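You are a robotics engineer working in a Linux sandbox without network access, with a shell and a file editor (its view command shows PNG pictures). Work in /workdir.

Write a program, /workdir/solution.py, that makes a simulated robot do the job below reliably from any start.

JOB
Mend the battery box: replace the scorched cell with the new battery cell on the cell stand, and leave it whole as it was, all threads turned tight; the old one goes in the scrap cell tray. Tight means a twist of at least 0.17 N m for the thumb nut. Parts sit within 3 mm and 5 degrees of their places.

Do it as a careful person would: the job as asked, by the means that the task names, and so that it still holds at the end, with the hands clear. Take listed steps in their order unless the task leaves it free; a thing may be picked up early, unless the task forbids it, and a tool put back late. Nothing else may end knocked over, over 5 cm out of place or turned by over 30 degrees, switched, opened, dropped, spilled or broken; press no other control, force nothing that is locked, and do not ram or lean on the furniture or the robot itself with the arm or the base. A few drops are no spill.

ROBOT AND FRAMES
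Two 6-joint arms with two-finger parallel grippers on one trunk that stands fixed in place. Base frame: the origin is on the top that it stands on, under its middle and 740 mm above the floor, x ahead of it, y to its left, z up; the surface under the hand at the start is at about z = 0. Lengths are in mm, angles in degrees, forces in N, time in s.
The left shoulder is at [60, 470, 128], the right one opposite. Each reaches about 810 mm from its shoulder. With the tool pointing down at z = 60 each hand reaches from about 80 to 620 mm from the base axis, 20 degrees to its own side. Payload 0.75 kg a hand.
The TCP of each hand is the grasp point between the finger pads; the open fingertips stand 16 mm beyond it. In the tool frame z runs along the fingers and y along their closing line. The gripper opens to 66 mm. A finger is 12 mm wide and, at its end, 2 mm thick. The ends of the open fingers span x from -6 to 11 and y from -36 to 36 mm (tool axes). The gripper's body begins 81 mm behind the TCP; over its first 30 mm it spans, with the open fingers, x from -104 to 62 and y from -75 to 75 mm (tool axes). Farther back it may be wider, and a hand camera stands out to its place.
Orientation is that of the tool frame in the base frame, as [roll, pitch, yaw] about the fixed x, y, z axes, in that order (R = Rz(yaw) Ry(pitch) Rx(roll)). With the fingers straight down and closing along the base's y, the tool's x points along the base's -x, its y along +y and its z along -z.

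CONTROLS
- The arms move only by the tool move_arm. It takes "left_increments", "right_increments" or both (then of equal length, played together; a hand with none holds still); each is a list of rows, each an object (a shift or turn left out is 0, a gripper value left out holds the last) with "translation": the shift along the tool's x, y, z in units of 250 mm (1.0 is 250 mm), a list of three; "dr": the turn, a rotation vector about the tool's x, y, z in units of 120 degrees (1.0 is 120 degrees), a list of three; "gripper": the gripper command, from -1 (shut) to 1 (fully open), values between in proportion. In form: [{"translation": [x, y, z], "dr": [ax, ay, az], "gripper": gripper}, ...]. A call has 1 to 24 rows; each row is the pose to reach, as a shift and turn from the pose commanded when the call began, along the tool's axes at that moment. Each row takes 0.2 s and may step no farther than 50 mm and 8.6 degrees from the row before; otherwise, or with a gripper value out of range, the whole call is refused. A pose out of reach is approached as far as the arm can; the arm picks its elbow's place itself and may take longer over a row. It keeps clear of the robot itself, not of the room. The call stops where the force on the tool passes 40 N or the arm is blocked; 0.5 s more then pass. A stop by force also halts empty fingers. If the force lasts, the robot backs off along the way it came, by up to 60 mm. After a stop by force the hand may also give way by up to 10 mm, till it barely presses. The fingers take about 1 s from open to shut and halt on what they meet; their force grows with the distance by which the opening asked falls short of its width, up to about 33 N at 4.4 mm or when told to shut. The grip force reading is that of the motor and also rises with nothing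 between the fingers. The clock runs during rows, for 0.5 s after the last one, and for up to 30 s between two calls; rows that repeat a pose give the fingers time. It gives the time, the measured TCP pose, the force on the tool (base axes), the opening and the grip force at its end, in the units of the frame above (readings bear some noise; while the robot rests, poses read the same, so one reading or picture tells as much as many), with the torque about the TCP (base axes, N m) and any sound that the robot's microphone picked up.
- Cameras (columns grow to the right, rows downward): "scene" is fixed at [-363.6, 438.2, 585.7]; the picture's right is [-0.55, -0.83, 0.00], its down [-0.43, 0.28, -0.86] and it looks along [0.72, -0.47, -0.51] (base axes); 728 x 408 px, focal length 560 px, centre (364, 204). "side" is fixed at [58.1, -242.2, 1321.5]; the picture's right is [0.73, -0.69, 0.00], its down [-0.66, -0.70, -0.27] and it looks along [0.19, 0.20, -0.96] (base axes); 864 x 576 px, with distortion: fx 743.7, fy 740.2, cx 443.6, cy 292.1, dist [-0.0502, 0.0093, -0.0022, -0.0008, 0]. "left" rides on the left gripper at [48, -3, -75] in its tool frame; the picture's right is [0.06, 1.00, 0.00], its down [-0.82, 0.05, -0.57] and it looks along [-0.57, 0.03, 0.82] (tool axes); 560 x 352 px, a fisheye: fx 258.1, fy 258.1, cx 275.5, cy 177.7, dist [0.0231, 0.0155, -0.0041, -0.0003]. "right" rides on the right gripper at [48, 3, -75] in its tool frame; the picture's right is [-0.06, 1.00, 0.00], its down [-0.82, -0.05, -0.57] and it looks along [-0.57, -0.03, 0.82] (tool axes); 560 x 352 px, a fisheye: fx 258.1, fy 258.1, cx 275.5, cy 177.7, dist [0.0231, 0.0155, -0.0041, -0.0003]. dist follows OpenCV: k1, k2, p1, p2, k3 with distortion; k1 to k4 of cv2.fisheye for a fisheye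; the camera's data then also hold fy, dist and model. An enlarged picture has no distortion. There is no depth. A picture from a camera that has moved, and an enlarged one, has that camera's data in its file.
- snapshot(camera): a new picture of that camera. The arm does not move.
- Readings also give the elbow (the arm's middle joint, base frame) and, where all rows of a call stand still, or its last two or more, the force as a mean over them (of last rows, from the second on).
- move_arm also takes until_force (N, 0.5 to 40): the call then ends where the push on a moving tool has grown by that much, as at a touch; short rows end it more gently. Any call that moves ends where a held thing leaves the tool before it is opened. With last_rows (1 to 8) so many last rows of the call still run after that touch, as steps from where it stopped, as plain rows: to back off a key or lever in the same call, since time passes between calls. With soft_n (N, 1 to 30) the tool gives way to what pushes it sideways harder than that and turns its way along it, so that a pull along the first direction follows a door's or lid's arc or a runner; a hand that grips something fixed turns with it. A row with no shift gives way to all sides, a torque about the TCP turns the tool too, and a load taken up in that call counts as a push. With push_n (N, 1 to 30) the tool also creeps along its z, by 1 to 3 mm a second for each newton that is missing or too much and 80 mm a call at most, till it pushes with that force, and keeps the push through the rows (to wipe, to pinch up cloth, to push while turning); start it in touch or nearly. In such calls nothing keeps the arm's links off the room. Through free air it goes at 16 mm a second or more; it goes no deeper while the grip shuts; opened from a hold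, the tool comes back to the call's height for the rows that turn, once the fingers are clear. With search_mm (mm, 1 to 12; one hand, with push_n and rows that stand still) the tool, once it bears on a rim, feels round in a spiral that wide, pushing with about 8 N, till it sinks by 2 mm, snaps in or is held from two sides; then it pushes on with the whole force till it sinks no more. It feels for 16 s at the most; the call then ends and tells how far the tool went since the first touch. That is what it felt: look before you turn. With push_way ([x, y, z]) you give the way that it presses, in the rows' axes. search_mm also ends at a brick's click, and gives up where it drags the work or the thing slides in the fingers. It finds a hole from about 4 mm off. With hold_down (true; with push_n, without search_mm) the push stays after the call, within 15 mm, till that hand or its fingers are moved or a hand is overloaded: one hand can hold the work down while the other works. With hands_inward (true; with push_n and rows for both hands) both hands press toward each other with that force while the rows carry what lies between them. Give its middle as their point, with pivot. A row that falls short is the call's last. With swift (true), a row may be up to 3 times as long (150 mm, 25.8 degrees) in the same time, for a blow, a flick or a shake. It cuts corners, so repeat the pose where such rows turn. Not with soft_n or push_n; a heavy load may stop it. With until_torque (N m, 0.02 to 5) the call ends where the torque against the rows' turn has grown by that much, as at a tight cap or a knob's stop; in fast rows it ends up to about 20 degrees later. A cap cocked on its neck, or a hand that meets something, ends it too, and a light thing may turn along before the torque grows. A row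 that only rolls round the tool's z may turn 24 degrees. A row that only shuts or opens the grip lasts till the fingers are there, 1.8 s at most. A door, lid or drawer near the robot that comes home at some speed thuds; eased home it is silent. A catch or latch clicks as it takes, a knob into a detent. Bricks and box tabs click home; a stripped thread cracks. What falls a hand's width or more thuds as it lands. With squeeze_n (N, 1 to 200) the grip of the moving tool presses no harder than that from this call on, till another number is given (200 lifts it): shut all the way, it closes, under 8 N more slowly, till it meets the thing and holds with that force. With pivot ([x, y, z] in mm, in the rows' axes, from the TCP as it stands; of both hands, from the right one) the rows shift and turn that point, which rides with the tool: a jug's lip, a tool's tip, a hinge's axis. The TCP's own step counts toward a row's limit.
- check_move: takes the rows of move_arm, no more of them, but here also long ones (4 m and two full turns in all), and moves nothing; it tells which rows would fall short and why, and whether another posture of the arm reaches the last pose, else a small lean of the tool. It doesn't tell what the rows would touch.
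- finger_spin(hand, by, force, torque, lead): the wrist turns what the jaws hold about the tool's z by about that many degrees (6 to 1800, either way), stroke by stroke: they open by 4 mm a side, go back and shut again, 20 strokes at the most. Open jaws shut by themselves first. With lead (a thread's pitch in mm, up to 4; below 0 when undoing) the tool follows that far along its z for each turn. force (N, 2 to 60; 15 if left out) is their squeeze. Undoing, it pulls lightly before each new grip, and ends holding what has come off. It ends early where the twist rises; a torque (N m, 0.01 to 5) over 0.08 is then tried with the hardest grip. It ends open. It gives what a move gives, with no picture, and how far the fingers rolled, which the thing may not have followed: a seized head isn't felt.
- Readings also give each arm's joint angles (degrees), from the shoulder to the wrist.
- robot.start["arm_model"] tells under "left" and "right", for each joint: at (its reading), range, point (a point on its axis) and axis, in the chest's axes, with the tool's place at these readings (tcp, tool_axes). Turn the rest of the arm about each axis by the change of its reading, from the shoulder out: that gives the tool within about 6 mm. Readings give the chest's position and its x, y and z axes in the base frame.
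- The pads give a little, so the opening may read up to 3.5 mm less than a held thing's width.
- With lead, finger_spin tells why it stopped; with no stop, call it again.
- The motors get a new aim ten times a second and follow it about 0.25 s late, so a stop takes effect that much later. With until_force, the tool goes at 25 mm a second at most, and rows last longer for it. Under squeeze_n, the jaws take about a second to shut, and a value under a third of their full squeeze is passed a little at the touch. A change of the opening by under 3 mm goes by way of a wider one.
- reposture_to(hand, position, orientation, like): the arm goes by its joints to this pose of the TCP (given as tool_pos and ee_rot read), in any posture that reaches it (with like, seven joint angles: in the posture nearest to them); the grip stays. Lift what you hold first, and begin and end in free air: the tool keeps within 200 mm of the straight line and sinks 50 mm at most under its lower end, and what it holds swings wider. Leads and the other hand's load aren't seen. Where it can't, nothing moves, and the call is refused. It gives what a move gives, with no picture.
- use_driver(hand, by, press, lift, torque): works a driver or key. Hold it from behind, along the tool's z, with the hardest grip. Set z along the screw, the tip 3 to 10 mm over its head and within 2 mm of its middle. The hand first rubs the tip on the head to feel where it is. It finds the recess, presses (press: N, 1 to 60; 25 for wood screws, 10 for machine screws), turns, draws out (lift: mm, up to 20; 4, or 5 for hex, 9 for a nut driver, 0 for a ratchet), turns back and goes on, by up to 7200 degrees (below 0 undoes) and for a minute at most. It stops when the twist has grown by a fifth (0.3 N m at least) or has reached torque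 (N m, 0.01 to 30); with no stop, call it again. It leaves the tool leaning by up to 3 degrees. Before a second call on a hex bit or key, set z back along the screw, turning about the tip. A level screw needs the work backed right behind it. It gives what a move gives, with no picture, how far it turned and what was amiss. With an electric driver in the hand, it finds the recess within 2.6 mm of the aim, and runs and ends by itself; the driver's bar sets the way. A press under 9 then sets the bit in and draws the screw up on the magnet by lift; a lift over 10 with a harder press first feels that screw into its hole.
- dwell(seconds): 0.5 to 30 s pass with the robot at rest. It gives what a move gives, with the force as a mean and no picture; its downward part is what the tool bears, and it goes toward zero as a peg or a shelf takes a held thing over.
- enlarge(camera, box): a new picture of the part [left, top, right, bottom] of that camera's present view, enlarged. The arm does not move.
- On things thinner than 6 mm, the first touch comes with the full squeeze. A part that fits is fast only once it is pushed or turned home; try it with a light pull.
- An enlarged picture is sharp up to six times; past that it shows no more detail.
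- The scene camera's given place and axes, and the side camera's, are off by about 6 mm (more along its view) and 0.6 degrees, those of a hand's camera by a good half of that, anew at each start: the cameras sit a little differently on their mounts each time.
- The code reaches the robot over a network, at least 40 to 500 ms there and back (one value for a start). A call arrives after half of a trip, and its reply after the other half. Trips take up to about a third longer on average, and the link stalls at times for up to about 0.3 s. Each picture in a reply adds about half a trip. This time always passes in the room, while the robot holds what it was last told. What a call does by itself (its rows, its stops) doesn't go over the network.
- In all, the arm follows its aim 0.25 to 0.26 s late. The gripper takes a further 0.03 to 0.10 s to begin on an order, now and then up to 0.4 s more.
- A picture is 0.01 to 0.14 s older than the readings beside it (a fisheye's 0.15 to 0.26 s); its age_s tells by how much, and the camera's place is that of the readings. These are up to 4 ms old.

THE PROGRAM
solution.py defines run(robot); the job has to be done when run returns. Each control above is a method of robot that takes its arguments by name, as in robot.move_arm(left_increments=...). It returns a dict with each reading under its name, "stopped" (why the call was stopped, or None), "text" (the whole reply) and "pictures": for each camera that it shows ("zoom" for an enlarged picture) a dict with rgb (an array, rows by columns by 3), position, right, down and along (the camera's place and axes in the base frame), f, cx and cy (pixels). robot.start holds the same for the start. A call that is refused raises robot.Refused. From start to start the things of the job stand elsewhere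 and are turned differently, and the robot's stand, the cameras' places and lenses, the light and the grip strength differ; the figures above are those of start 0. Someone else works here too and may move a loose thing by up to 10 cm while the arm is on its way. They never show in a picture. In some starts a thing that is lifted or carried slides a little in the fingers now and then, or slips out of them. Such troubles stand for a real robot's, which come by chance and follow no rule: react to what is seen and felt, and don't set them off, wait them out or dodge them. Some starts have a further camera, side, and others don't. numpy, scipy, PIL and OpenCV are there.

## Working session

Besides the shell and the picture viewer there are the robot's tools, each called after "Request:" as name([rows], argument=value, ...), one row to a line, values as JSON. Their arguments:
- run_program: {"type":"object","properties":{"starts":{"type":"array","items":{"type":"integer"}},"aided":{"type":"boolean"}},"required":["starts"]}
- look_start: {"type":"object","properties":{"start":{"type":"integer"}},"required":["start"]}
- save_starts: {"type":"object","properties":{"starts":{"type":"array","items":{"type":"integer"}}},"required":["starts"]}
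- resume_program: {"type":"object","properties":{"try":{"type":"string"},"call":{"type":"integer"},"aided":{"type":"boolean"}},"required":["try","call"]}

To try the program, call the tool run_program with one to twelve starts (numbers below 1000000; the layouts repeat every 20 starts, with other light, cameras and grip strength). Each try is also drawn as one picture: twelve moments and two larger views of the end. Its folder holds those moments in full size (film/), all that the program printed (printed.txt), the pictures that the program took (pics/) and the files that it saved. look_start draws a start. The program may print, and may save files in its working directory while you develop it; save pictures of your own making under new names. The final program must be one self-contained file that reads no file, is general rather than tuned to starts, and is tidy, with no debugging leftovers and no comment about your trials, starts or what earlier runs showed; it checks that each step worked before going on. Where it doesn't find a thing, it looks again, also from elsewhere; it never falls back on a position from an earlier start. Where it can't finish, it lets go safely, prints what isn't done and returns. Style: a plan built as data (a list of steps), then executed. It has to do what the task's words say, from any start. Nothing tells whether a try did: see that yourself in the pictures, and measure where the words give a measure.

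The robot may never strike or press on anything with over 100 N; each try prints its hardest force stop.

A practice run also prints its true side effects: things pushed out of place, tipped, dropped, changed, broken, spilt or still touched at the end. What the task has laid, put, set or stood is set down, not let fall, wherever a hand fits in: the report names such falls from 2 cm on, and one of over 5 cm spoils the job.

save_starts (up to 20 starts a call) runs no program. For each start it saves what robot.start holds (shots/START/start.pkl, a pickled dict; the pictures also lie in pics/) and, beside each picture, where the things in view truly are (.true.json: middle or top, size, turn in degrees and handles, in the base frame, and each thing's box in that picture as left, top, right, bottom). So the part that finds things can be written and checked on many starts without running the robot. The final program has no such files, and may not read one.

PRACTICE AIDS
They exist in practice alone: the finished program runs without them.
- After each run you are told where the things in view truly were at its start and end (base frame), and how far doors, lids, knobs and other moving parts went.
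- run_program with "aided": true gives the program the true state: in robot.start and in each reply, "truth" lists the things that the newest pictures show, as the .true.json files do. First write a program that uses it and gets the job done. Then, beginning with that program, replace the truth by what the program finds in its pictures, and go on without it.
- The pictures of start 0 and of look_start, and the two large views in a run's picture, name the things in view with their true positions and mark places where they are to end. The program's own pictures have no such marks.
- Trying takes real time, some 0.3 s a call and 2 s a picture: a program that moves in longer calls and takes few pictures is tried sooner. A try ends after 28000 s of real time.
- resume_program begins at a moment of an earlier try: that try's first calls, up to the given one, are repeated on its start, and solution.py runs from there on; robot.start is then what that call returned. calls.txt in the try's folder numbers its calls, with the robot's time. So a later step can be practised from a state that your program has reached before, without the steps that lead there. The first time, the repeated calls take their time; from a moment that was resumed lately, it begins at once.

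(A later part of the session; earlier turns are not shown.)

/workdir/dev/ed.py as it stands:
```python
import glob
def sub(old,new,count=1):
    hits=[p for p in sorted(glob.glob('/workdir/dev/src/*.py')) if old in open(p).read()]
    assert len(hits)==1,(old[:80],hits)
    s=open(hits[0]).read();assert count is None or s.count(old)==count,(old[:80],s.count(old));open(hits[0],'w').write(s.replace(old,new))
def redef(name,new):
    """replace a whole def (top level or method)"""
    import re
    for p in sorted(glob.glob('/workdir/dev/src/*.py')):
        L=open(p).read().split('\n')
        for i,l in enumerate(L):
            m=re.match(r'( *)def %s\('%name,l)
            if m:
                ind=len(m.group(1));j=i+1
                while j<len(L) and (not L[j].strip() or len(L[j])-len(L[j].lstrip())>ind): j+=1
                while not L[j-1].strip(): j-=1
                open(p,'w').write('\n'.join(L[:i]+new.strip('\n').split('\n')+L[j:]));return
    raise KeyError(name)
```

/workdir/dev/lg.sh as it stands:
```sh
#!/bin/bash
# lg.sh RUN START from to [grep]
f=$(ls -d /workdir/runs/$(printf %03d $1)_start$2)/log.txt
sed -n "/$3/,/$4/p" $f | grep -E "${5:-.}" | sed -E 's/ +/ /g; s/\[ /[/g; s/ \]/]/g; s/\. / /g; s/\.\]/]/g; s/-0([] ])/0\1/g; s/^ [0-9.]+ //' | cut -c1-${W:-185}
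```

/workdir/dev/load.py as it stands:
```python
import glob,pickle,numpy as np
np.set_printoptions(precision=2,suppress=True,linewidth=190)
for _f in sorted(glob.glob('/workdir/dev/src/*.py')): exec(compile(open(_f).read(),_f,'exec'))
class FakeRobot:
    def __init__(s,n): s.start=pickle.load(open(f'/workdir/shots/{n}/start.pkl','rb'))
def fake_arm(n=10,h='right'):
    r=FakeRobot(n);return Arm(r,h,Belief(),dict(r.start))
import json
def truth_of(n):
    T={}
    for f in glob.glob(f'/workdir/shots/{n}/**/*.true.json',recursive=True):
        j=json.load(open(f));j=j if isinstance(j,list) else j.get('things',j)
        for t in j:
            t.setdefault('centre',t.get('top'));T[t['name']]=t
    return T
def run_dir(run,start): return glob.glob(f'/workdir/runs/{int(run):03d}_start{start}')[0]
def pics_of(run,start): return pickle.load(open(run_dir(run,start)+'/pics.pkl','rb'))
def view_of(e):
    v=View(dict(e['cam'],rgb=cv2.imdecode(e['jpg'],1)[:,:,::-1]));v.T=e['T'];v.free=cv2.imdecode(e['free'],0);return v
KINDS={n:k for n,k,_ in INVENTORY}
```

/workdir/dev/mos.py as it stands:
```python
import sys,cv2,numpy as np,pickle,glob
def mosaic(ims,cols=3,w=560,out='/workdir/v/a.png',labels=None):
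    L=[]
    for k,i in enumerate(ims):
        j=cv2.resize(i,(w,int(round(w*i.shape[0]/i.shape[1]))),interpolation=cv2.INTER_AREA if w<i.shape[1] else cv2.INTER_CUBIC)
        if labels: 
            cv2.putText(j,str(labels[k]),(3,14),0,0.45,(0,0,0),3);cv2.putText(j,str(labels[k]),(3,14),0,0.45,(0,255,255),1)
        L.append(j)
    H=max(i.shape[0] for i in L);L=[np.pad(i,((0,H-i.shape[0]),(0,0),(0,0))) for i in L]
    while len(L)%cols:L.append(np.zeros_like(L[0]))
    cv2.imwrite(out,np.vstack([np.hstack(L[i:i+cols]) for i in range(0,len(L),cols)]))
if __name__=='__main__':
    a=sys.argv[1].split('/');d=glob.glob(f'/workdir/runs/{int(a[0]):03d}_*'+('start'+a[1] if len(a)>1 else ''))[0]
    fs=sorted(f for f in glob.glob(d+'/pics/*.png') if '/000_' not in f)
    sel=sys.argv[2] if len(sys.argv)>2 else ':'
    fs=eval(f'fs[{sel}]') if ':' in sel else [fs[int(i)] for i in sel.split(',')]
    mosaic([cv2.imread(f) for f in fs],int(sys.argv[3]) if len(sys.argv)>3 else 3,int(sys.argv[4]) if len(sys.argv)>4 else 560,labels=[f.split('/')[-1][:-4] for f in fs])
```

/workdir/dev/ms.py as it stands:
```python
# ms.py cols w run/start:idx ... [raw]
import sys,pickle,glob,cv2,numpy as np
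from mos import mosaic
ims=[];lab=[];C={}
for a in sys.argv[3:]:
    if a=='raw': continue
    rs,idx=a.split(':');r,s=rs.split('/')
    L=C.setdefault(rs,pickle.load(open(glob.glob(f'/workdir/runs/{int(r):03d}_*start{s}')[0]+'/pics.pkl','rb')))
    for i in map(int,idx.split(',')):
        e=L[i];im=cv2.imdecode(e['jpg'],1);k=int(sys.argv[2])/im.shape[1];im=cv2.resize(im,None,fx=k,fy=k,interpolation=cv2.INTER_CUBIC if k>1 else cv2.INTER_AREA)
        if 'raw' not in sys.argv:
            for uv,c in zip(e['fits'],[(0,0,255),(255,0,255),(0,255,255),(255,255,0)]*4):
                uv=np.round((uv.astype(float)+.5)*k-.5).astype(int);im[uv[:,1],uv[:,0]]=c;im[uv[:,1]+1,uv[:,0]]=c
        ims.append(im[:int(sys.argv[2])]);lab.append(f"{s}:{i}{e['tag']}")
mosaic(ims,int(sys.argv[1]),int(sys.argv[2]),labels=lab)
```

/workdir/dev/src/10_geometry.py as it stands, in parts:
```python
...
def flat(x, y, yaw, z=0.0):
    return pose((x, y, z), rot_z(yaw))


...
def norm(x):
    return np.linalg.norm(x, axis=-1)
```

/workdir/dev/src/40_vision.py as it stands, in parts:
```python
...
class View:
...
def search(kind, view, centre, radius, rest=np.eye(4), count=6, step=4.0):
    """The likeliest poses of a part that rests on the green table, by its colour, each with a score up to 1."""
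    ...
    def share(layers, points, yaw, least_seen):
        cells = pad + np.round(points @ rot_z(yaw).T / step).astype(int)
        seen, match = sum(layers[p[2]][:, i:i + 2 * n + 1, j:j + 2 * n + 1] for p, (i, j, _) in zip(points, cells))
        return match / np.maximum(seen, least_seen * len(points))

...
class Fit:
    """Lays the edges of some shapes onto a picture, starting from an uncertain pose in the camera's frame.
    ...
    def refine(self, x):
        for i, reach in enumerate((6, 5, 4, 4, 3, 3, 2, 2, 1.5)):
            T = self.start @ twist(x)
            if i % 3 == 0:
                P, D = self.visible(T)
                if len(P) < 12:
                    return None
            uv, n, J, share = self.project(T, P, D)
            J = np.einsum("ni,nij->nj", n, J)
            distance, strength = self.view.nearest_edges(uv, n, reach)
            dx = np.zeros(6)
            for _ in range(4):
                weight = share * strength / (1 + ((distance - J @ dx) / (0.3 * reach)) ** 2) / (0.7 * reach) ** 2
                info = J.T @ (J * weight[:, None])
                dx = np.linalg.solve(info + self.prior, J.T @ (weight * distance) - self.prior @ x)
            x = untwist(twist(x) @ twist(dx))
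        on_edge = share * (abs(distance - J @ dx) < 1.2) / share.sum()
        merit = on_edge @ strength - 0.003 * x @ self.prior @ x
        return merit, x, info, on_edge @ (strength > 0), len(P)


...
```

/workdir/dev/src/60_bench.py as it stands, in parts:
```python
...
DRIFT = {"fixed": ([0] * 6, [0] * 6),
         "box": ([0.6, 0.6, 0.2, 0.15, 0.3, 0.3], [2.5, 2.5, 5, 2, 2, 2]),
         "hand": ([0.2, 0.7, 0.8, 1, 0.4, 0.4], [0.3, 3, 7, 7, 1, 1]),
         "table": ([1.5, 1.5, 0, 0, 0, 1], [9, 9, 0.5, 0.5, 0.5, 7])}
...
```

```bash
cd /workdir/dev && W=190 ./lg.sh 24 201 "== take off the hood" "> find hood" | head -24 | tail -18; echo; W=190 ./lg.sh 24 200 "== put on the right" "== tighten the left" " p[0-9]+ .*(nut|carrier)|TROUBLE|==|unscrew|!!" | cut -c1-175; echo;  W=190 ./lg.sh 24 209 "== put back the contact" "== put back the board" " p[0-9]+ .*(bar|carrier)|TROUBLE|==|!!"
```

```text
c244 p55 r hood box ok 0.95 n239 [-0.2 0.2 0.7 -0.1 -0.1 0] at [265.2 -31.6 24.2] tilt 0.1 TRUE [260 -39 63] tilt 0 yaw -90.0 d [0 -0.5 -0.3]
c245 mv r [265.3 -28 137.2] h90 err [-0.7 -0.2 0] F-3.2 o60.2 
c246 mv r [265.3 -28 114.2] h90 err [1 1.4 1.8] F4.6 o60.2 
c247 mv r [265.3 -28 108.2] h90 err [0.4 1.1 0.9] F4.0 o60.2 
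c248 mv r [265.3 -28 103.7] h90 err [0.2 0.2 -0.3] F4.3 o60.2 
c255 p56 r nest fixed FAIL 0.00/0.00 n0 [0 0 0 0 0 0] at [265.2 -32.1 0] tilt 0.0 
c255 p56 r hood box ok 0.99 n175 [0.2 0.2 0.1 0.2 0.1 0] at [265.3 -31.7 24.2] tilt 0.2 TRUE [260 -39 63] tilt 0 yaw -90.0 d [0.2 -0.6 -0.3]
c255 > take_hold right hood
c257 mv r [265.1 -28.9 104.7] h90 err [-0.7 -0.4 -0.4] F-5.2 o39.1 T
c258 mv r [265.1 -28.9 111.7] h90 err [-0.4 -0.3 -3.2] F-5.7 o39.1 T
c259 mv r [265.1 -28.9 118.7] h90 err [-0.4 -0.9 -3.3] F-5.8 o39.1 T
c260 mv r [265.1 -28.9 125.7] h90 err [-0.5 -1.1 -3.2] F-5.9 o39.1 T
c261 !! move_arm stopped in row 10 (right hand): the held thing left the tool; the commanded pose is now the measured one []
c261 mv r [265.1 -28.9 202.7] h90 err [0 0.2 -27.5] F2.8 o0.0 
c261 TROUBLE the hood has slipped out of the fingers
c261 > recover hood
c261 > sits hood
c262 mv r [265.3 -52.1 147] h90 err [-0.7 -1.1 -3.2] F2.0 o59.5 top 158 

1210.0 c723 == put on the right thumb nut cpu 69
1218.9 c727 p128 r right nut table ok 0.88 n231 [0 -0.2 0.5 0.1 0 0] at [201.1 -148.2 0] tilt 0.0 TRUE [221 -147 8] tilt 0 yaw -89.0 d [-0.6 0.4 -0.4]
1232.0 c737 p129 r right nut table ok 0.93 n227 [0 -0.2 0.1 0 0 0] at [201.3 -148.2 0] tilt 0.0 TRUE [221 -147 8] tilt 0 yaw -89.0 d [-0.4 0.4 -0.4]
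1237.1 c741 p130 r right nut hand ok 0.85 n149 [0 0.3 0.1 0.3 0.2 0] at [201.1 -149.5 19.8] tilt 0.5 in [3.6 0 19.3] TRUE [221 -149 27] tilt 0 yaw -89.0 d [-0.5 1.2 0.4]
1247.5 c746 p131 r right nut hand ok 0.93 n149 [0 0.1 -0.2 0.1 -0.1 0] at [290.1 -86.9 127.7] tilt 0.3 in [3.6 0 19.5] TRUE [309 -85 135] tilt 0 yaw -169.0 d [0.4 -0.3 0.3]
1249.3 c748 p132 r carrier box ok 0.57/0.66 n49 [0 -0.2 -1.2 1 0.1 -0.1] at [290.7 -41.8 -1.3] tilt 1.0 TRUE [310 -40 60] tilt 0 yaw -90.0 d [-0.1 -1.3 -1.8]
1255.4 c753 p133 r right nut hand ok 0.93 n144 [0 0.1 -0.1 0.1 0.1 0] at [289.9 -109.5 123.3] tilt 1.3 in [3.5 0 19.6] TRUE [309 -108 131] tilt 1 yaw -169.0 d [0.2 -0.1 -0.1]
1263.6 c760 p134 r right nut hand ok 0.94 n144 [0 -0.2 0 -1.3 0.1 0] at [290.2 -107.9 106.6] tilt 0.1 in [3.7 0.1 19.6] TRUE [310 -106 114] tilt 0 yaw -169.0 d [-0.5 -0.3 0.2]
1271.6 c766 p135 r right nut box ok 0.91 n211 [0.2 2.6 1.8 -0.1 0 0] at [290.5 -106.6 104.8] tilt 0.9 TRUE [310 -106 115] tilt 0 yaw -169.0 d [-0.2 0.9 -2.6]
1274.5 c769 p136 r right nut box ok 0.92 n207 [-0.1 -0.6 1.3 -0.1 0 0] at [290.4 -106.6 104.9] tilt 0.7 TRUE [310 -106 115] tilt 0 yaw -169.0 d [-0.3 0.9 -2.5]
1274.5 c769 > unscrew right right nut
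1277.4 c772 p137 r right nut box ok 0.92 n211 [0 -0.6 1.2 -0.1 0 0] at [290.4 -106.6 105] tilt 0.6 TRUE [310 -106 115] tilt 0 yaw -169.0 d [-0.3 0.8 -2.4]
1293.6 c785 p138 r right nut box ok 0.90 n227 [0 -1.1 1.7 -0.2 0 0] at [290.5 -107.1 105.3] tilt 0.4 TRUE [310 -106 115] tilt 0 yaw -169.0 d [-0.2 0.4 -2.1]
1297.8 c787 !! move_arm stopped in row 6 (right hand): the held thing left the tool; the commanded pose is now the measured one []
1320.4 c799 p140 r right nut hand ok 0.90 n156 [0.2 2.8 2.5 -0.6 -0.1 0] at [290.3 -107.5 131.3] tilt 0.7 in [-1.7 -0.2 19.7] TRUE [309 -106 139] tilt 1 yaw 94.0 d [0.5 0 -0.1
1323.9 c802 p141 r right nut hand ok 0.90 n155 [0 -0.1 0.2 0 0.1 0] at [289.3 -87.8 129.7] tilt 0.8 in [-1.7 -0.2 19.6] TRUE [308 -86 138] tilt 1 yaw 94.0 d [0.6 -0.3 -0.7]
1325.7 c804 p142 r carrier box ok 0.63/0.67 n70 [0.5 -2.8 1.7 -1.3 -0.5 0] at [291.2 -44.6 0.3] tilt 0.7 TRUE [310 -40 60] tilt 0 yaw -90.0 d [-0.2 -2.7 -0.2]
1331.7 c809 p143 r right nut hand ok 0.92 n148 [0 0.1 0 0 0 0] at [289 -109.3 126.5] tilt 0.7 in [-1.7 -0.2 19.6] TRUE [308 -108 134] tilt 1 yaw 95.0 d [0.2 0.3 0.1]
1339.4 c816 p144 r right nut hand ok 0.90 n147 [0 0 0 -0.1 0.1 0] at [290.2 -108.8 109.6] tilt 1.0 in [-1.7 -0.1 19.6] TRUE [310 -107 117] tilt 1 yaw 95.0 d [-0.6 -0.2 0.2]
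1347.8 c822 p145 r right nut box ok 0.91 n213 [0.4 2.5 -0.5 0 0.1 0] at [290.1 -107.9 107.7] tilt 0.6 TRUE [310 -106 115] tilt 0 yaw 97.0 d [-0.7 -0.3 0.3]
1347.8 c822 == screw down the right thumb nut cpu 74
1350.8 c825 p146 r right nut box ok 0.91 n212 [0 0.5 -0.7 0 0.1 0] at [290.1 -107.7 107.7] tilt 0.5 TRUE [310 -106 115] tilt 0 yaw 97.0 d [-0.7 -0.1 0.3]
1363.8 c835 p147 r right nut box ok 0.89 n228 [0 0.3 -0.9 0 0.2 0] at [290.1 -107.8 107.5] tilt 0.3 TRUE [310 -106 115] tilt 0 yaw 97.0 d [-0.7 -0.2 0.1]
1454.5 c855 !! move_arm stopped in row 8 (right hand): the torque grew by the amount asked; the commanded pose is now the measured one []
1460.6 c856 == put on the left thumb nut cpu 75
1475.8 c862 p148 l left nut table ok 0.89 n231 [0.2 -0.1 0.6 -0.1 0 0] at [320.8 119.7 0] tilt 0.0 TRUE [339 122 8] tilt 0 yaw 134.0 d [1 -0.7 -0.4]
1490.2 c873 p149 l left nut table ok 0.93 n228 [-0.2 0 0.3 0 -0.1 0] at [321.1 119.6 0] tilt 0.0 TRUE [339 122 8] tilt 0 yaw 134.0 d [1.3 -0.9 -0.4]
1495.5 c877 p150 l left nut hand ok 0.95 n150 [0 0 0.1 -0.2 0.2 0] at [320.9 119.5 20] tilt 0.2 in [3.3 0 18.7] TRUE [339 122 27] tilt 0 yaw 135.0 d [1.1 -1 0.6]
1505.4 c881 p151 l left nut hand ok 0.90 n150 [0 0 -0.1 0 -0.1 0] at [291.2 0.9 127.4] tilt 0.9 in [3.3 0 18.8] TRUE [310 2 135] tilt 1 yaw 15.0 d [0.4 0.4 0]
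1507.2 c883 p152 l carrier box FAIL 0.10/0.67 n24 [0.1 0.8 -2.5 -1.5 -0.1 -0.1] at [291.2 -44.6 0.3] tilt 0.7 TRUE [310 -40 60] tilt 0 yaw -90.0 d [-0.2 -2.7 -0.2]
1507.2 c883 TROUBLE the carrier is not seen in its nest
1510.2 c886 p153 l left nut hand ok 0.91 n150 [0 0 0 0 0 0] at [289.2 0.1 129.5] tilt 0.7 in [3.2 0 18.8] TRUE [308 1 137] tilt 1 yaw 15.0 d [0.4 0.7 0.1]
1512.1 c888 p154 l carrier box FAIL 0.43/0.69 n24 [0 0.6 -2.8 -1.3 0 0] at [291.2 -44.6 0.3] tilt 0.7 TRUE [310 -40 60] tilt 0 yaw -90.0 d [-0.2 -2.7 -0.2]
1512.1 c888 TROUBLE the carrier is not seen in its nest
1515.2 c891 p155 l left nut hand ok 0.93 n147 [0 0 0.1 -0.1 0 0] at [289.5 -0.1 130] tilt 0.9 in [3.2 0 18.7] TRUE [308 1 137] tilt 1 yaw 15.0 d [0.7 0.5 0.6]
1517.1 c893 p156 l carrier box ok 0.36/0.75 n24 [-0.1 0.8 0.4 -1 0.2 0.1] at [291.1 -43.8 0.6] tilt 1.4 TRUE [310 -40 60] tilt 0 yaw -90.0 d [-0.1 -0.9 0.1]
1523.3 c898 p157 l left nut hand ok 0.93 n143 [0 -0.1 -0.2 0 -0.1 0] at [290.3 25.3 122] tilt 1.3 in [3.2 0 18.9] TRUE [309 27 130] tilt 1 yaw 15.0 d [0.5 0 -0.4]
1532.6 c906 p158 l left nut hand ok 0.97 n143 [0 0.3 -0.5 1.4 0.1 0] at [290.6 24.2 106.5] tilt 0.4 in [3.5 0 19.2] TRUE [309 26 115] tilt 0 yaw 15.0 d [0.8 -0.2 -0.9]
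1540.6 c912 p159 l left nut box ok 0.91 n205 [0.4 -0.9 0.4 0.2 0.2 0] at [290.8 23.6 106.2] tilt 1.2 TRUE [309 26 115] tilt 0 yaw 15.0 d [1 -0.7 -1.2]
1540.6 c912 == screw down the left thumb nut cpu 79
1543.5 c915 p160 l left nut box ok 0.91 n206 [-0.1 0.1 0.3 0.2 0.1 0] at [290.7 23.6 106.2] tilt 1.0 TRUE [309 26 115] tilt 0 yaw 15.0 d [1 -0.7 -1.2]
1556.0 c924 p161 l left nut box ok 0.95 n228 [0 0.4 0.3 0.3 0.1 0] at [290.8 23.9 106.2] tilt 0.7 TRUE [309 26 115] tilt 0 yaw 15.0 d [1 -0.4 -1.2]
1654.9 c944 !! move_arm stopped in row 7 (left hand): the torque grew by the amount asked; the commanded pose is now the measured one []
1661.4 c945 == tighten the left thumb nut cpu 79

1132.7 c605 == put back the contact bar cpu 71
1140.6 c609 p105 r bar table ok 0.96 n509 [0.2 0.9 0.5 -0.2 0 0] at [301.7 -317 0] tilt 0.1 TRUE [298 -317 4] tilt 0 yaw -120.0 d [-0.8 1.4 0]
1156.1 c620 p106 r bar table ok 1.00 n516 [0 -1.7 1 0.1 -0.1 0] at [301.2 -318 0] tilt 0.1 TRUE [298 -317 4] tilt 0 yaw -120.0 d [-1.4 0.5 0]
1161.8 c624 p107 r bar hand ok 0.99 n476 [0 -0.8 0.9 0.1 0.3 -0.2] at [299.9 -319.7 21.7] tilt 0.1 in [4.8 0 19.1] TRUE [297 -318 25] tilt 0 yaw -120.0 d [-1.6 -0.3 0.7]
1171.1 c628 p108 r bar hand ok 0.98 n477 [0 -0.5 0.4 0.2 -0.2 0] at [173.2 -128.5 126.8] tilt 1.0 in [5.2 0 18.9] TRUE [168 -126 130] tilt 1 yaw -90.0 d [0.6 -1 0.8]
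1173.4 c630 p109 r carrier box ok 0.80/0.76 n63 [0 0.7 -0.2 0 -0.1 0.1] at [214.6 -90.7 -0.1] tilt 0.2 TRUE [210 -89 60] tilt 0 yaw -90.0 d [0.2 -0.3 -0.6]
1181.3 c635 p110 r bar hand ok 0.93 n479 [0 0 -0.2 0.3 0.2 -0.1] at [214.5 -90 125.2] tilt 0.7 in [5.2 0 19.1] TRUE [210 -88 129] tilt 0 yaw -90.0 d [0 -0.7 0.2]
1192.7 c644 p111 r bar hand ok 0.98 n467 [0 -0.1 -0.1 0.6 0.1 0] at [214.5 -90.5 99.3] tilt 0.5 in [5.3 0 19.2] TRUE [210 -88 103] tilt 0 yaw -90.0 d [0 -1.1 0.3]
1200.3 c650 p112 r bar hand ok 0.97 n464 [0 0 0.3 0.2 0.1 0] at [215.3 -90.7 99.5] tilt 0.4 in [5.2 0.1 19] TRUE [211 -88 103] tilt 0 yaw -90.0 d [-0.2 -1.3 0.5]
1209.8 c657 p113 r bar hand ok 0.98 n463 [0 0 0 -0.1 0 0] at [214.8 -90.7 99.4] tilt 0.4 in [5.2 0 19] TRUE [210 -88 103] tilt 0 yaw -90.0 d [0.3 -1.3 0.4]
1217.8 c663 p114 r bar hand ok 0.98 n464 [0 0 0.3 0.2 0.1 0] at [215.6 -90.7 99.6] tilt 0.2 in [5.2 0.1 18.8] TRUE [211 -88 103] tilt 1 yaw -90.0 d [0.1 -1.3 0.6]
1225.7 c669 p115 r bar hand ok 0.98 n466 [0 0.1 -0.2 0.5 0 0] at [214.6 -90.5 99.4] tilt 0.3 in [5.1 0.1 18.9] TRUE [210 -88 103] tilt 1 yaw -90.0 d [0.1 -1.2 0.4]
1235.1 c676 p116 r bar hand ok 0.92 n457 [0 0 -0.3 0.4 -0.1 0] at [216.3 -90.6 99.3] tilt 0.6 in [5.2 0 19.1] TRUE [212 -88 103] tilt 1 yaw -90.0 d [-0.2 -1.3 0.3]
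1243.3 c682 p117 r bar hand ok 0.97 n464 [0 0.1 0.2 0.3 -0.1 0] at [215.1 -90.5 99.4] tilt 0.4 in [5.1 0 18.9] TRUE [210 -88 103] tilt 0 yaw -90.0 d [0.5 -1.1 0.4]
1243.3 c682 TROUBLE the bar does not go in
1249.6 c686 p118 r bar hand ok 0.97 n469 [0.1 -0.2 0.4 -0.1 -0.4 0] at [172.9 -125.4 132.6] tilt 0.3 in [5.2 0 18.7] TRUE [168 -123 136] tilt 0 yaw -90.0 d [0.3 -1 0.6]
1251.9 c688 p119 r carrier box ok 0.80/0.80 n63 [0.3 0.3 -0.3 0.1 -0.1 0.1] at [214.8 -90.4 -0.2] tilt 0.2 TRUE [211 -89 60] tilt 0 yaw -90.0 d [-0.6 -0.1 -0.7]
1259.2 c693 p120 r bar hand ok 0.91 n474 [0 0.1 -0.3 0.3 0.2 -0.1] at [215.3 -89.5 126.9] tilt 0.6 in [5.1 0 18.9] TRUE [210 -87 131] tilt 0 yaw -90.0 d [0.8 -1.1 -0.1]
1271.5 c702 p121 r bar hand ok 0.94 n461 [0 -0.1 0.2 0.3 0.3 0] at [215.8 -90.6 99.4] tilt 0.4 in [5.1 0.1 18.8] TRUE [211 -88 103] tilt 1 yaw -90.0 d [0.3 -1.3 0.4]
1279.7 c708 p122 r bar hand ok 0.98 n464 [0 0.2 -0.2 0.7 -0.2 0] at [214.7 -90.8 99.2] tilt 0.6 in [5 0 18.9] TRUE [210 -88 103] tilt 0 yaw -90.0 d [0.2 -1.4 0.2]
1289.4 c715 p123 r bar hand ok 0.97 n456 [0 -0.1 0.3 -0.4 0.1 0] at [215.7 -90.6 99.4] tilt 0.3 in [5.1 0 18.7] TRUE [211 -88 103] tilt 1 yaw -90.0 d [0.2 -1.2 0.4]
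1299.0 c722 p124 r bar hand ok 0.96 n462 [-0.1 -0.2 -0.1 0.4 0.2 0] at [215.7 -90.7 99.2] tilt 0.7 in [5.3 0.1 18.9] TRUE [211 -88 103] tilt 1 yaw -90.0 d [0.2 -1.4 0.2]
1308.3 c729 p125 r bar hand ok 0.97 n461 [0 0.1 0.1 0.4 0.2 0] at [215.1 -90.7 99.2] tilt 0.6 in [5.2 0.1 18.8] TRUE [210 -88 103] tilt 1 yaw -90.0 d [0.6 -1.3 0.2]
1317.7 c736 p126 r bar hand ok 0.97 n453 [0.1 0.2 0 0.2 -0.2 0] at [216.4 -90.6 99.3] tilt 0.6 in [5.1 0.1 18.7] TRUE [212 -88 103] tilt 1 yaw -90.0 d [-0.1 -1.2 0.3]
1327.5 c743 p127 r bar hand ok 0.88 n453 [0 0 0.3 0.2 0.1 0] at [216.1 -90.5 99.3] tilt 0.4 in [5.1 0.1 18.6] TRUE [211 -88 103] tilt 1 yaw -90.0 d [0.5 -1.1 0.3]
1327.5 c743 TROUBLE the bar does not go in
1333.8 c747 p128 r bar hand ok 0.96 n464 [0.1 0 0.4 -0.3 -0.5 0] at [172.7 -123.8 134.9] tilt 0.6 in [5.1 0 18.3] TRUE [168 -122 138] tilt 1 yaw -90.0 d [0.1 -0.5 0.9]
1336.0 c749 p129 r carrier box ok 0.76/0.76 n60 [0.1 0 -0.2 0 0 0] at [214.9 -90.4 -0.3] tilt 0.2 TRUE [211 -89 60] tilt 0 yaw -90.0 d [-0.5 -0.1 -0.8]
1343.5 c754 p130 r bar hand ok 0.97 n468 [0 0.1 -0.1 0.1 0.1 0] at [215.2 -88.8 126.4] tilt 0.3 in [5 0 18.3] TRUE [210 -86 130] tilt 0 yaw -90.0 d [0.6 -1.4 0.4]
1355.4 c763 p131 r bar hand ok 0.97 n456 [0 -0.1 -0.2 0 0.1 0] at [215.2 -90.6 99.4] tilt 0.4 in [5.1 0 18.5] TRUE [210 -88 103] tilt 0 yaw -90.0 d [0.7 -1.2 0.4]
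1362.8 c769 p132 r bar hand ok 0.97 n454 [0 -0.1 0.2 0.1 0.2 0] at [215.7 -90.5 99.7] tilt 0.2 in [5.1 0.1 18.4] TRUE [211 -88 103] tilt 1 yaw -90.0 d [0.2 -1.1 0.7]
1376.3 c779 p133 r bar hand ok 0.98 n452 [0 1.4 -0.7 -0.3 0.3 0] at [215.5 -89.8 80.2] tilt 0.5 in [4 0.1 18.5] TRUE [211 -88 84] tilt 0 yaw -90.0 d [0 -0.4 0.2]
1387.6 c787 p134 r bar box ok 0.96 n475 [0.1 0.6 0.1 0 0.2 0] at [215.2 -90 79.7] tilt 0.3 TRUE [211 -89 84] tilt 0 yaw -90.0 d [-0.3 0.4 -0.3]
1387.6 c787 == put back the board cpu 80
```

```bash
cd /workdir/dev && W=120 ./lg.sh 24 209 " c636 " " c669 " "mv|carrier"; W=120 ./lg.sh 24 209 " c770 " " c779 " "mv|carrier"; cat > ins.py <<'EOF'
# insertion statistics: heights at which parts caught
import re,sys,glob,collections
C=collections.defaultdict(list)
for run in sys.argv[1].split(','):
  for f in sorted(glob.glob(f'/workdir/runs/{int(run):03d}_*/log.txt')):
    cur=None;pressed=False
    for l in open(f):
        if '== put' in l and 'scrap' not in l: cur=[];C[l.split('cpu')[0].split()[-1]].append((f.split('start')[1][:-8],cur))
        elif '==' in l: cur=None
        if '> press' in l: pressed=True
        m=re.search(r' hand (ok|FAIL).* at \[(.*?)\]',l)
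        if m and pressed and cur is not None: cur.append(round(float(m[2].split()[2])))
        if m: pressed=False
for k,v in C.items(): print(k,len(v),[(s,c[:8]) for s,c in v if len(c)>1])
EOF
python3 ins.py 20,22,24
```

```text
1183.5 c636 mv r [214.8 -85.3 138.9] h90 err [0.4 0.5 -0.2] F3.2 o22.8 
1184.8 c637 mv r [214.8 -85.3 135.4] h90 err [-0.4 0 -0.5] F2.8 o22.8 
1185.9 c638 mv r [214.8 -85.3 132.4] h90 err [0 -0.2 -0.7] F3.7 o22.8 
1187.2 c639 mv r [214.8 -85.3 128.4] h90 err [-0.4 -0.3 0] F3.8 o22.8 T
1188.6 c640 mv r [214.8 -85.3 123.4] h90 err [-0.5 -0.2 -0.1] F3.8 o22.8 T
1189.9 c641 mv r [214.8 -85.3 118.4] h90 err [-0.4 -0.2 0.6] F5.5 o22.8 T
1191.3 c642 mv r [214.8 -85.3 113.4] h90 err [-0.4 0.2 5] F12.5 o22.8 T
1195.0 c645 mv r [214.8 -85 127.3] h90 err [-0.7 -1.6 0.8] F-4.7 o22.8 
1196.4 c646 mv r [214.8 -85 123.8] h90 err [1 -0.4 -0.5] F0.8 o22.8 
1197.5 c647 mv r [214.8 -85 120.8] h90 err [0.9 0 0.8] F3.1 o22.8 
1198.8 c648 mv r [214.8 -85 116.8] h90 err [0.4 0 1.6] F9.3 o22.8 T
1202.9 c651 mv r [214.8 -85.8 127.3] h90 err [-0.1 -0.6 -1.4] F-5.5 o22.8 
1204.0 c652 mv r [214.8 -85.8 123.8] h90 err [0.5 0.6 0.3] F4.0 o22.8 
1205.3 c653 mv r [214.8 -85.8 120.8] h90 err [0.4 0 0] F2.4 o22.8 
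1206.7 c654 mv r [214.8 -85.8 116.8] h90 err [-0.3 0.6 1.3] F5.4 o22.8 T
1208.4 c655 mv r [214.8 -85.8 111.8] h90 err [-0.1 0.8 6.3] F14.5 o22.8 T
1212.4 c658 mv r [214.8 -84.2 127.2] h90 err [-0.4 -0.6 -1.1] F-5.1 o22.8 
1213.6 c659 mv r [214.8 -84.2 123.7] h90 err [0.3 -0.8 1.5] F5.4 o22.8 
1215.0 c660 mv r [214.8 -84.2 120.7] h90 err [0.5 -0.6 1.1] F5.3 o22.8 
1216.3 c661 mv r [214.8 -84.2 116.7] h90 err [0.9 -0.9 1.3] F9.7 o22.8 T
1220.4 c664 mv r [214 -85 127.2] h90 err [0.1 -0.1 -0.6] F-5.2 o22.8 
1221.6 c665 mv r [214 -85 123.7] h90 err [0.4 0.2 0.6] F3.3 o22.8 
1223.0 c666 mv r [214 -85 120.7] h90 err [0.5 0.1 1] F4.1 o22.8 
1224.3 c667 mv r [214 -85 116.7] h90 err [0.4 0.2 1.4] F8.4 o22.8 T
1365.4 c770 mv r [215 -84.8 126.6] h90 err [-0.4 0.6 0.1] F-4.4 o22.8 
1366.7 c771 mv r [215 -84.8 123.1] h90 err [0.1 0.5 1.7] F0.8 o22.8 
1368.1 c772 mv r [215 -84.8 120.1] h90 err [0 0.6 -0.1] F3.8 o22.8 
1369.4 c773 mv r [215 -84.8 116.1] h90 err [-0.2 -0.3 -1.5] F1.1 o22.8 T
1370.7 c774 mv r [215 -84.8 111.1] h90 err [0 0.3 0] F2.8 o22.8 T
1372.2 c775 mv r [215 -84.8 106.1] h90 err [-0.2 0.4 0.7] F3.0 o22.8 T
1373.5 c776 mv r [215 -84.8 101.1] h90 err [0.5 0.3 -0.4] F3.7 o22.8 T
1374.9 c777 mv r [215 -84.8 95.6] h90 err [0.7 0.3 2.6] F8.5 o22.8 T
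cell 33 [('0', [20, 15, 15, 15, 18, 13, 15]), ('1', [21, 14, 14, 14, 12, 14]), ('12', [22, 15, 5, -12]), ('16', [20, 11]), ('18', [20, 14, 14, 14, 14, 14]), ('19', [22, 12, 14, 14, 14]), ('22', [22, 14, 14, 13, 14, 14]), ('3', [21, 11, 15]), ('4', [22, 12, 12, 14, 12, 14]), ('7', [22, 12, 12, 12, 12, 12]), ('9', [17, 12]), ('102', [22, 12]), ('105', [20, 12]), ('106', [21, 12]), ('110', [22, 12]), ('111', [20, 13]), ('113', [20, 12]), ('115', [20, 12]), ('12', [21, 12]), ('14', [17, 12]), ('7', [19, 12]), ('8', [19, 12]), ('102', [22, 22, 17]), ('117', [22, 12]), ('200', [22, 12]), ('203', [20, 12]), ('204', [20, 12]), ('207', [21, 12]), ('209', [18, 12]), ('211', [20, 12]), ('216', [21, 13]), ('218', [20, 12]), ('219', [23, 12])]
spacer 26 [('19', [94, 100, 111, 68]), ('9', [99, 68]), ('102', [98, 67]), ('111', [100, 100, 69]), ('12', [98, 68]), ('14', [100, 68]), ('8', [113, 108, 111, 93, 68]), ('102', [88, 98, 98, 67]), ('209', [99, 68]), ('216', [100, 68])]
bar 26 [('3', [78, 77, 77, 78]), ('9', [77, 125, 77, 78, 105, 77]), ('102', [98, 78]), ('105', [100, 80]), ('111', [100, 101, 81]), ('113', [99, 80]), ('115', [98, 78]), ('8', [111, 80]), ('207', [98, 79]), ('209', [99, 100, 99, 100, 99, 99, 99, 99])]
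board 23 [('106', [99, 88]), ('12', [98, 88]), ('14', [95, 88]), ('7', [99, 88]), ('102', [111, 87]), ('204', [98, 88])]
hood 22 [('204', [48, 48, 48, 48, 48, 48, 48])]
nut 41 [('16', [106, 106, 106]), ('19', [106, 114, 110]), ('200', [107, 110])]
```

```bash
cd /workdir/dev && cat replay.py | head -30; cat > sup.py <<'EOF'
import re,sys,glob,collections,numpy as np
C=collections.defaultdict(list);W=[]
for run in sys.argv[1].split(','):
  for f in sorted(glob.glob(f'/workdir/runs/{int(run):03d}_*/log.txt')):
    st=run+'/'+f.split('start')[1][:-8]
    for l in open(f):
        m=re.search(r' p(\d+) [rl] (.*?) (table|hand|box|tray|fixed) (ok|FAIL) (\S+) n(\d+)(?:.* d \[(.*?)\])?',l)
        if not m: continue
        s=max(map(float,m[5].split('/')));d=np.abs(np.array(m[7].split(),float)).max() if m[7] else 0
        if d<5 or m[2]=='tray': C[m[2].split()[-1] if 'nut' in m[2] else m[2],m[3]].append((s,st+':'+m[1],int(m[6])))
        elif m[4]=='ok': W.append((st,m[1],m[2],m[3],s,d))
for k in sorted(C):
    v=sorted(x for x in C[k] if x[2]);s=[x[0] for x in v];print(k,len(v),np.percentile(s,[2,10,50]).round(2),[(x[0],x[1]) for x in v[:3]])
print(len(W),[w for w in W if w[0]!='24/204'][:12])
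EOF
python3 sup.py 22,24
```

```text
# replay.py RUN starts [name]: refit logged hand cases with the present drift
from load import *
import sys
for st in sys.argv[2].split(','):
    P=pics_of(sys.argv[1],st)
    for i,e in enumerate(P):
        for c in e.get('cases',[]):
            if c['place']!='hand' or (len(sys.argv)>3 and sys.argv[3] not in c['name']): continue
            v=view_of(e);K=KINDS[c['name']];sc=[(KINDS[n].shapes,S) for n,S in c['screens']];A=adjoint(pose((0,0,K.grip)))
            F=[Fit(v,K.shapes,c["start"],np.eye(6)*.3+(A*s)@(A*s).T,sc,rises=r) for s,r in zip(DRIFT["hand"],((),RISES["hand"]))]
            if F[1].support>F[0].support+.04 or F[0].support<.66: print(st,i,c['name'],*['%.2f %s'%(f.support,f.shift.round(1)) for f in F])
('bar', 'box') 69 [0.83 0.88 0.95] [(0.81, '22/102:65'), (0.83, '24/102:117'), (0.83, '24/102:66')]
('bar', 'hand') 155 [0.83 0.9  0.98] [(0.71, '24/102:68'), (0.73, '24/102:112'), (0.81, '22/102:116')]
('bar', 'table') 65 [0.79 0.96 1.  ] [(0.74, '24/102:111'), (0.78, '24/102:110'), (0.81, '22/102:108')]
('board', 'box') 67 [0.69 0.73 0.78] [(0.68, '22/7:57'), (0.68, '24/203:118'), (0.7, '22/102:59')]
('board', 'hand') 130 [0.69 0.73 0.79] [(0.66, '24/203:117'), (0.67, '24/203:116'), (0.68, '22/115:118')]
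('board', 'table') 66 [0.79 0.82 0.85] [(0.78, '24/218:111'), (0.79, '22/111:114'), (0.79, '24/218:109')]
('box', 'fixed') 362 [0.76 0.83 0.89] [(0.52, '22/8:19'), (0.63, '24/207:17'), (0.65, '24/201:21')]
('carrier', 'box') 170 [0.65 0.72 0.82] [(0.6, '24/102:139'), (0.63, '24/117:134'), (0.65, '22/106:132')]
('hood', 'box') 161 [0.8  0.85 0.96] [(0.78, '22/113:126'), (0.78, '24/117:134'), (0.8, '24/102:149')]
('hood', 'hand') 120 [0.93 0.96 0.98] [(0.85, '24/209:146'), (0.89, '24/203:57'), (0.93, '24/209:145')]
('hood', 'table') 60 [0.93 0.94 0.99] [(0.89, '24/209:143'), (0.93, '22/115:120'), (0.93, '24/203:119')]
('nest', 'fixed') 1115 [0.7  0.87 0.98] [(0.52, '24/201:164'), (0.62, '24/204:138'), (0.64, '24/204:139')]
('new cell', 'box') 19 [0.91 0.92 0.96] [(0.91, '22/12:95'), (0.92, '22/115:94'), (0.92, '24/203:94')]
('new cell', 'hand') 87 [0.82 0.86 0.91] [(0.8, '24/117:90'), (0.81, '22/111:87'), (0.82, '22/8:85')]
('new cell', 'table') 71 [0.92 0.94 0.97] [(0.91, '24/209:41'), (0.92, '22/110:38'), (0.92, '22/110:86')]
('nut', 'box') 334 [0.81 0.84 0.89] [(0.79, '22/111:153'), (0.8, '24/117:150'), (0.8, '24/209:160')]
('nut', 'hand') 254 [0.84 0.87 0.91] [(0.81, '24/209:52'), (0.82, '24/209:46'), (0.83, '22/106:140')]
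('nut', 'table') 129 [0.86 0.87 0.9 ] [(0.84, '22/106:139'), (0.85, '24/216:47'), (0.86, '22/102:46')]
('scorched cell', 'box') 45 [0.75 0.78 0.84] [(0.74, '24/209:76'), (0.75, '22/12:76'), (0.77, '24/203:76')]
('scorched cell', 'hand') 84 [0.8  0.83 0.9 ] [(0.75, '24/102:88'), (0.79, '22/102:85'), (0.8, '24/216:85')]
('scorched cell', 'table') 66 [0.81 0.85 0.91] [(0.76, '24/216:82'), (0.8, '24/216:81'), (0.82, '22/102:82')]
('scorched cell', 'tray') 21 [0.78 0.88 0.93] [(0.78, '24/216:86'), (0.79, '22/102:86'), (0.88, '24/218:80')]
('spacer', 'box') 68 [0.81 0.85 0.93] [(0.8, '22/102:103'), (0.81, '22/8:69'), (0.81, '24/102:109')]
('spacer', 'hand') 143 [0.87 0.89 0.96] [(0.84, '24/102:106'), (0.85, '22/7:69'), (0.86, '24/209:102')]
('spacer', 'table') 61 [0.91 0.94 0.98] [(0.88, '22/115:95'), (0.91, '22/115:73'), (0.92, '24/102:99')]
('tray', 'table') 48 [0.45 0.75 1.  ] [(0.39, '22/115:39'), (0.45, '22/12:39'), (0.62, '24/216:84')]
49 [('22/102', '67', 'bar', 'hand', 0.96, np.float64(5.5)), ('22/102', '68', 'bar', 'table', 1.0, np.float64(6.5)), ('22/102', '72', 'spacer', 'hand', 0.93, np.float64(7.9)), ('22/102', '73', 'spacer', 'table', 0.99, np.float64(8.0)), ('22/102', '95', 'spacer', 'table', 0.97, np.float64(8.0)), ('22/102', '96', 'spacer', 'table', 0.87, np.float64(8.2)), ('22/102', '97', 'spacer', 'hand', 1.0, np.float64(8.0)), ('22/102', '104', 'bar', 'table', 0.98, np.float64(6.3)), ('22/102', '105', 'bar', 'table', 0.99, np.float64(6.3)), ('22/102', '106', 'bar', 'hand', 0.98, np.float64(6.4)), ('22/102', '144', 'board', 'table', 0.59, np.float64(328.9)), ('22/113', '92', 'new cell', 'hand', 0.96, np.float64(23.0))]
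```

```bash
cd /workdir/dev && cat > /tmp/e.py <<'EOF'
from ed import *
sub('''        on_edge = share * (abs(distance - J @ dx) < 1.2) / share.sum()
        merit = on_edge @ strength - 0.003 * x @ self.prior @ x
        return merit, x, info, on_edge @ (strength > 0), len(P)
''','''        on_edge, across = (abs(distance - J @ dx) < 1.2) & (strength > 0), share * (abs(D[:, 1]) < 0.7)
        merit = share @ (on_edge * strength) / share.sum() - 0.003 * x @ self.prior @ x
        support = share @ on_edge / share.sum(), (across @ on_edge + 3) / (across.sum() + 3)
        return merit, x, info, support, len(P)
''')
EOF
PYTHONPATH=. python3 /tmp/e.py; cat > t33.py <<'EOF'
# support of right and of wrongly placed fits
from load import *
import sys,collections
rng=np.random.default_rng(0);R=collections.defaultdict(list);Wr=collections.defaultdict(list)
for d in sorted(glob.glob(f'/workdir/runs/{int(sys.argv[1]):03d}_*')):
    st=d.split('start')[1]
    for i,e in enumerate(pics_of(sys.argv[1],st)):
        if st=='204' and i>118 or st=='201' and i>56 or sys.argv[1]=='22' and st=='102' and i>117: break
        for c in e.get('cases',[]):
            if not c['ok'] or c['name'] in('nest','box','carrier'): continue
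            v=view_of(e);K=KINDS[c['name']];sc=[(KINDS[n].shapes,S) for n,S in c['screens']];k=(c['name'].split()[-1],c['place'])
            f=Fit(v,K.shapes,c['start'],c['covs'][0],sc);R[k].append((*np.broadcast_to(f.support,2),f'{st}:{i}'))
            if c['place']=='table':
                for _ in range(1 if K.round else 2):
                    S=c['start']@flat(rng.uniform(-15,15),rng.choice([-1,1])*rng.uniform(35,70),0)
                    f=Fit(v,K.shapes,S,c['covs'][0]+np.diag(np.square(DRIFT['table'][1])),sc)
                    if norm(f.T[:3,3]-c['start'][:3,3])>8: Wr[k].append((*np.broadcast_to(f.support,2),f'{st}:{i}'))
pickle.dump((dict(R),dict(Wr)),open(f'/tmp/sup{sys.argv[1]}.pkl','wb'))
EOF
python3 t33.py 22 & python3 t33.py 24; wait; python3 - <<'EOF'
import pickle,numpy as np
A=[pickle.load(open(f'/tmp/sup{r}.pkl','rb')) for r in(22,24)]
for k in sorted(A[0][0]):
    v=sorted(A[0][0][k]+A[1][0].get(k,[]),key=lambda x:x[1]);print(k,np.percentile([x[1] for x in v],[5,50]).round(2),['%.2f/%.2f %s'%x for x in v[:3]])
for k in sorted(A[0][1]):
    v=sorted(A[0][1][k]+A[1][1].get(k,[]),key=lambda x:-min(x[0],x[1]+.1));print('WRONG',k,len(v),'max %.2f'%max(x[0] for x in v),['%.2f/%.2f'%x[:2] for x in v[:8]])
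EOF
```

```text
('bar', 'box') [0.84 0.95] ['0.81/0.62 7:109', '0.94/0.82 12:65', '0.96/0.83 8:110']
('bar', 'hand') [0.87 0.98] ['0.72/0.48 102:112', '0.69/0.48 102:68', '0.95/0.80 102:67']
('bar', 'table') [0.83 0.99] ['0.84/0.41 102:69', '0.73/0.48 102:111', '0.78/0.68 102:110']
('board', 'box') [0.72 0.78] ['0.71/0.70 200:61', '0.68/0.70 203:118', '0.72/0.71 8:59']
('board', 'hand') [0.73 0.78] ['0.69/0.52 102:125', '0.68/0.54 115:118', '0.75/0.69 200:115']
('board', 'table') [0.73 0.8 ] ['0.79/0.71 218:111', '0.86/0.72 218:62', '0.85/0.72 204:110']
('cell', 'box') [0.7  0.86] ['0.65/0.64 115:76', '0.70/0.70 209:76', '0.74/0.70 110:73']
('cell', 'hand') [0.82 0.9 ] ['0.70/0.71 102:88', '0.74/0.73 117:90', '0.79/0.75 111:87']
('cell', 'table') [0.8  0.92] ['0.71/0.68 216:82', '0.74/0.70 216:81', '0.81/0.75 113:79']
('cell', 'tray') [0.64 0.91] ['0.72/0.64 102:89', '0.74/0.64 102:86', '0.73/0.72 216:86']
('hood', 'box') [0.81 0.93] ['0.78/0.67 117:134', '0.86/0.72 7:131', '0.87/0.73 115:132']
('hood', 'hand') [0.88 1.  ] ['0.93/0.83 209:145', '0.96/0.84 7:124', '0.96/0.85 105:55']
('hood', 'table') [0.88 0.97] ['0.93/0.80 115:120', '0.89/0.82 209:143', '0.94/0.84 7:119']
('nut', 'box') [0.8  0.91] ['0.70/0.69 207:145', '0.75/0.71 106:145', '0.75/0.74 209:173']
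('nut', 'hand') [0.83 0.92] ['0.81/0.77 12:143', '0.81/0.77 200:130', '0.82/0.77 209:46']
('nut', 'table') [0.84 0.88] ['0.81/0.76 106:139', '0.82/0.78 216:47', '0.86/0.80 115:53']
('spacer', 'box') [0.78 0.98] ['0.75/0.44 102:109', '0.78/0.48 102:69', '0.77/0.59 102:103']
('spacer', 'hand') [0.88 0.98] ['0.83/0.79 102:106', '0.87/0.83 102:104', '0.91/0.84 115:72']
('spacer', 'table') [0.89 0.97] ['0.87/0.76 115:95', '0.86/0.77 102:96', '0.91/0.84 115:73']
('tray', 'table') [0.24 1.  ] ['0.44/0.15 102:39', '0.56/0.16 115:40', '0.65/0.24 12:40']
WRONG ('bar', 'table') 143 max 0.90 ['0.88/0.41', '0.79/0.30', '0.89/0.28', '0.85/0.27', '0.83/0.26', '0.79/0.26', '0.82/0.24', '0.76/0.24']
WRONG ('board', 'table') 132 max 0.73 ['0.66/0.37', '0.62/0.34', '0.50/0.33', '0.68/0.33', '0.62/0.33', '0.73/0.32', '0.73/0.32', '0.64/0.32']
WRONG ('cell', 'table') 130 max 0.45 ['0.45/0.50', '0.43/0.52', '0.42/0.45', '0.41/0.43', '0.40/0.40', '0.29/0.32', '0.29/0.42', '0.27/0.30']
WRONG ('hood', 'table') 126 max 0.80 ['0.78/0.41', '0.72/0.33', '0.68/0.27', '0.69/0.26', '0.76/0.24', '0.73/0.24', '0.71/0.22', '0.80/0.21']
WRONG ('nut', 'table') 129 max 0.68 ['0.68/0.78', '0.15/0.28', '0.14/0.22', '0.12/0.19', '0.11/0.19', '0.11/0.14', '0.10/0.19', '0.09/0.14']
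WRONG ('spacer', 'table') 134 max 0.90 ['0.90/0.79', '0.90/0.76', '0.89/0.75', '0.89/0.75', '0.89/0.75', '0.89/0.74', '0.84/0.73', '0.87/0.70']
WRONG ('tray', 'table') 86 max 1.00 ['1.00/1.00', '1.00/1.00', '1.00/1.00', '0.98/0.95', '0.98/1.00', '0.77/0.85', '0.81/0.57', '0.82/0.55']
```

```bash
cd /workdir/dev && sed -i "s/or c\['name'\] in('nest','box','carrier')/or c['name'] not in('nest','box','carrier')/; s/c\['covs'\]\[0\],sc);R/c['covs'][-1],sc);R/" t33.py; python3 t33.py 22 & python3 t33.py 24; wait; python3 - <<'EOF'
import pickle,numpy as np
A=[pickle.load(open(f'/tmp/sup{r}.pkl','rb')) for r in(22,24)]
for k in sorted(A[0][0]):
    v=sorted(A[0][0][k]+A[1][0].get(k,[]),key=lambda x:x[1]);print(k,np.percentile([x[1] for x in v],[5,50]).round(2),np.mean([x[1]+.15<x[0] for x in v]),['%.2f/%.2f %s'%x for x in v[:6]])
EOF
python3 ms.py 4 400 24/102:68,69,109,111 24/200:132,142,152,156
```

```text
('box', 'fixed') [0.77 0.85] 0.008287292817679558 ['0.67/0.54 219:21', '0.72/0.58 200:21', '0.87/0.69 203:11', '0.54/0.69 8:19', '0.76/0.71 216:30', '0.86/0.71 216:15']
('carrier', 'box') [0.69 0.83] 0.005988023952095809 ['0.63/0.61 102:139', '0.67/0.64 102:114', '0.81/0.64 207:74', '0.62/0.64 106:132', '0.60/0.65 117:134', '0.79/0.66 209:165']
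('nest', 'fixed') [0.69 0.96] 0.1085972850678733 ['0.00/0.00 106:125', '0.97/0.38 7:40', '0.96/0.43 115:127', '0.77/0.47 117:67', '0.81/0.50 111:57', '0.97/0.50 14:99']
```

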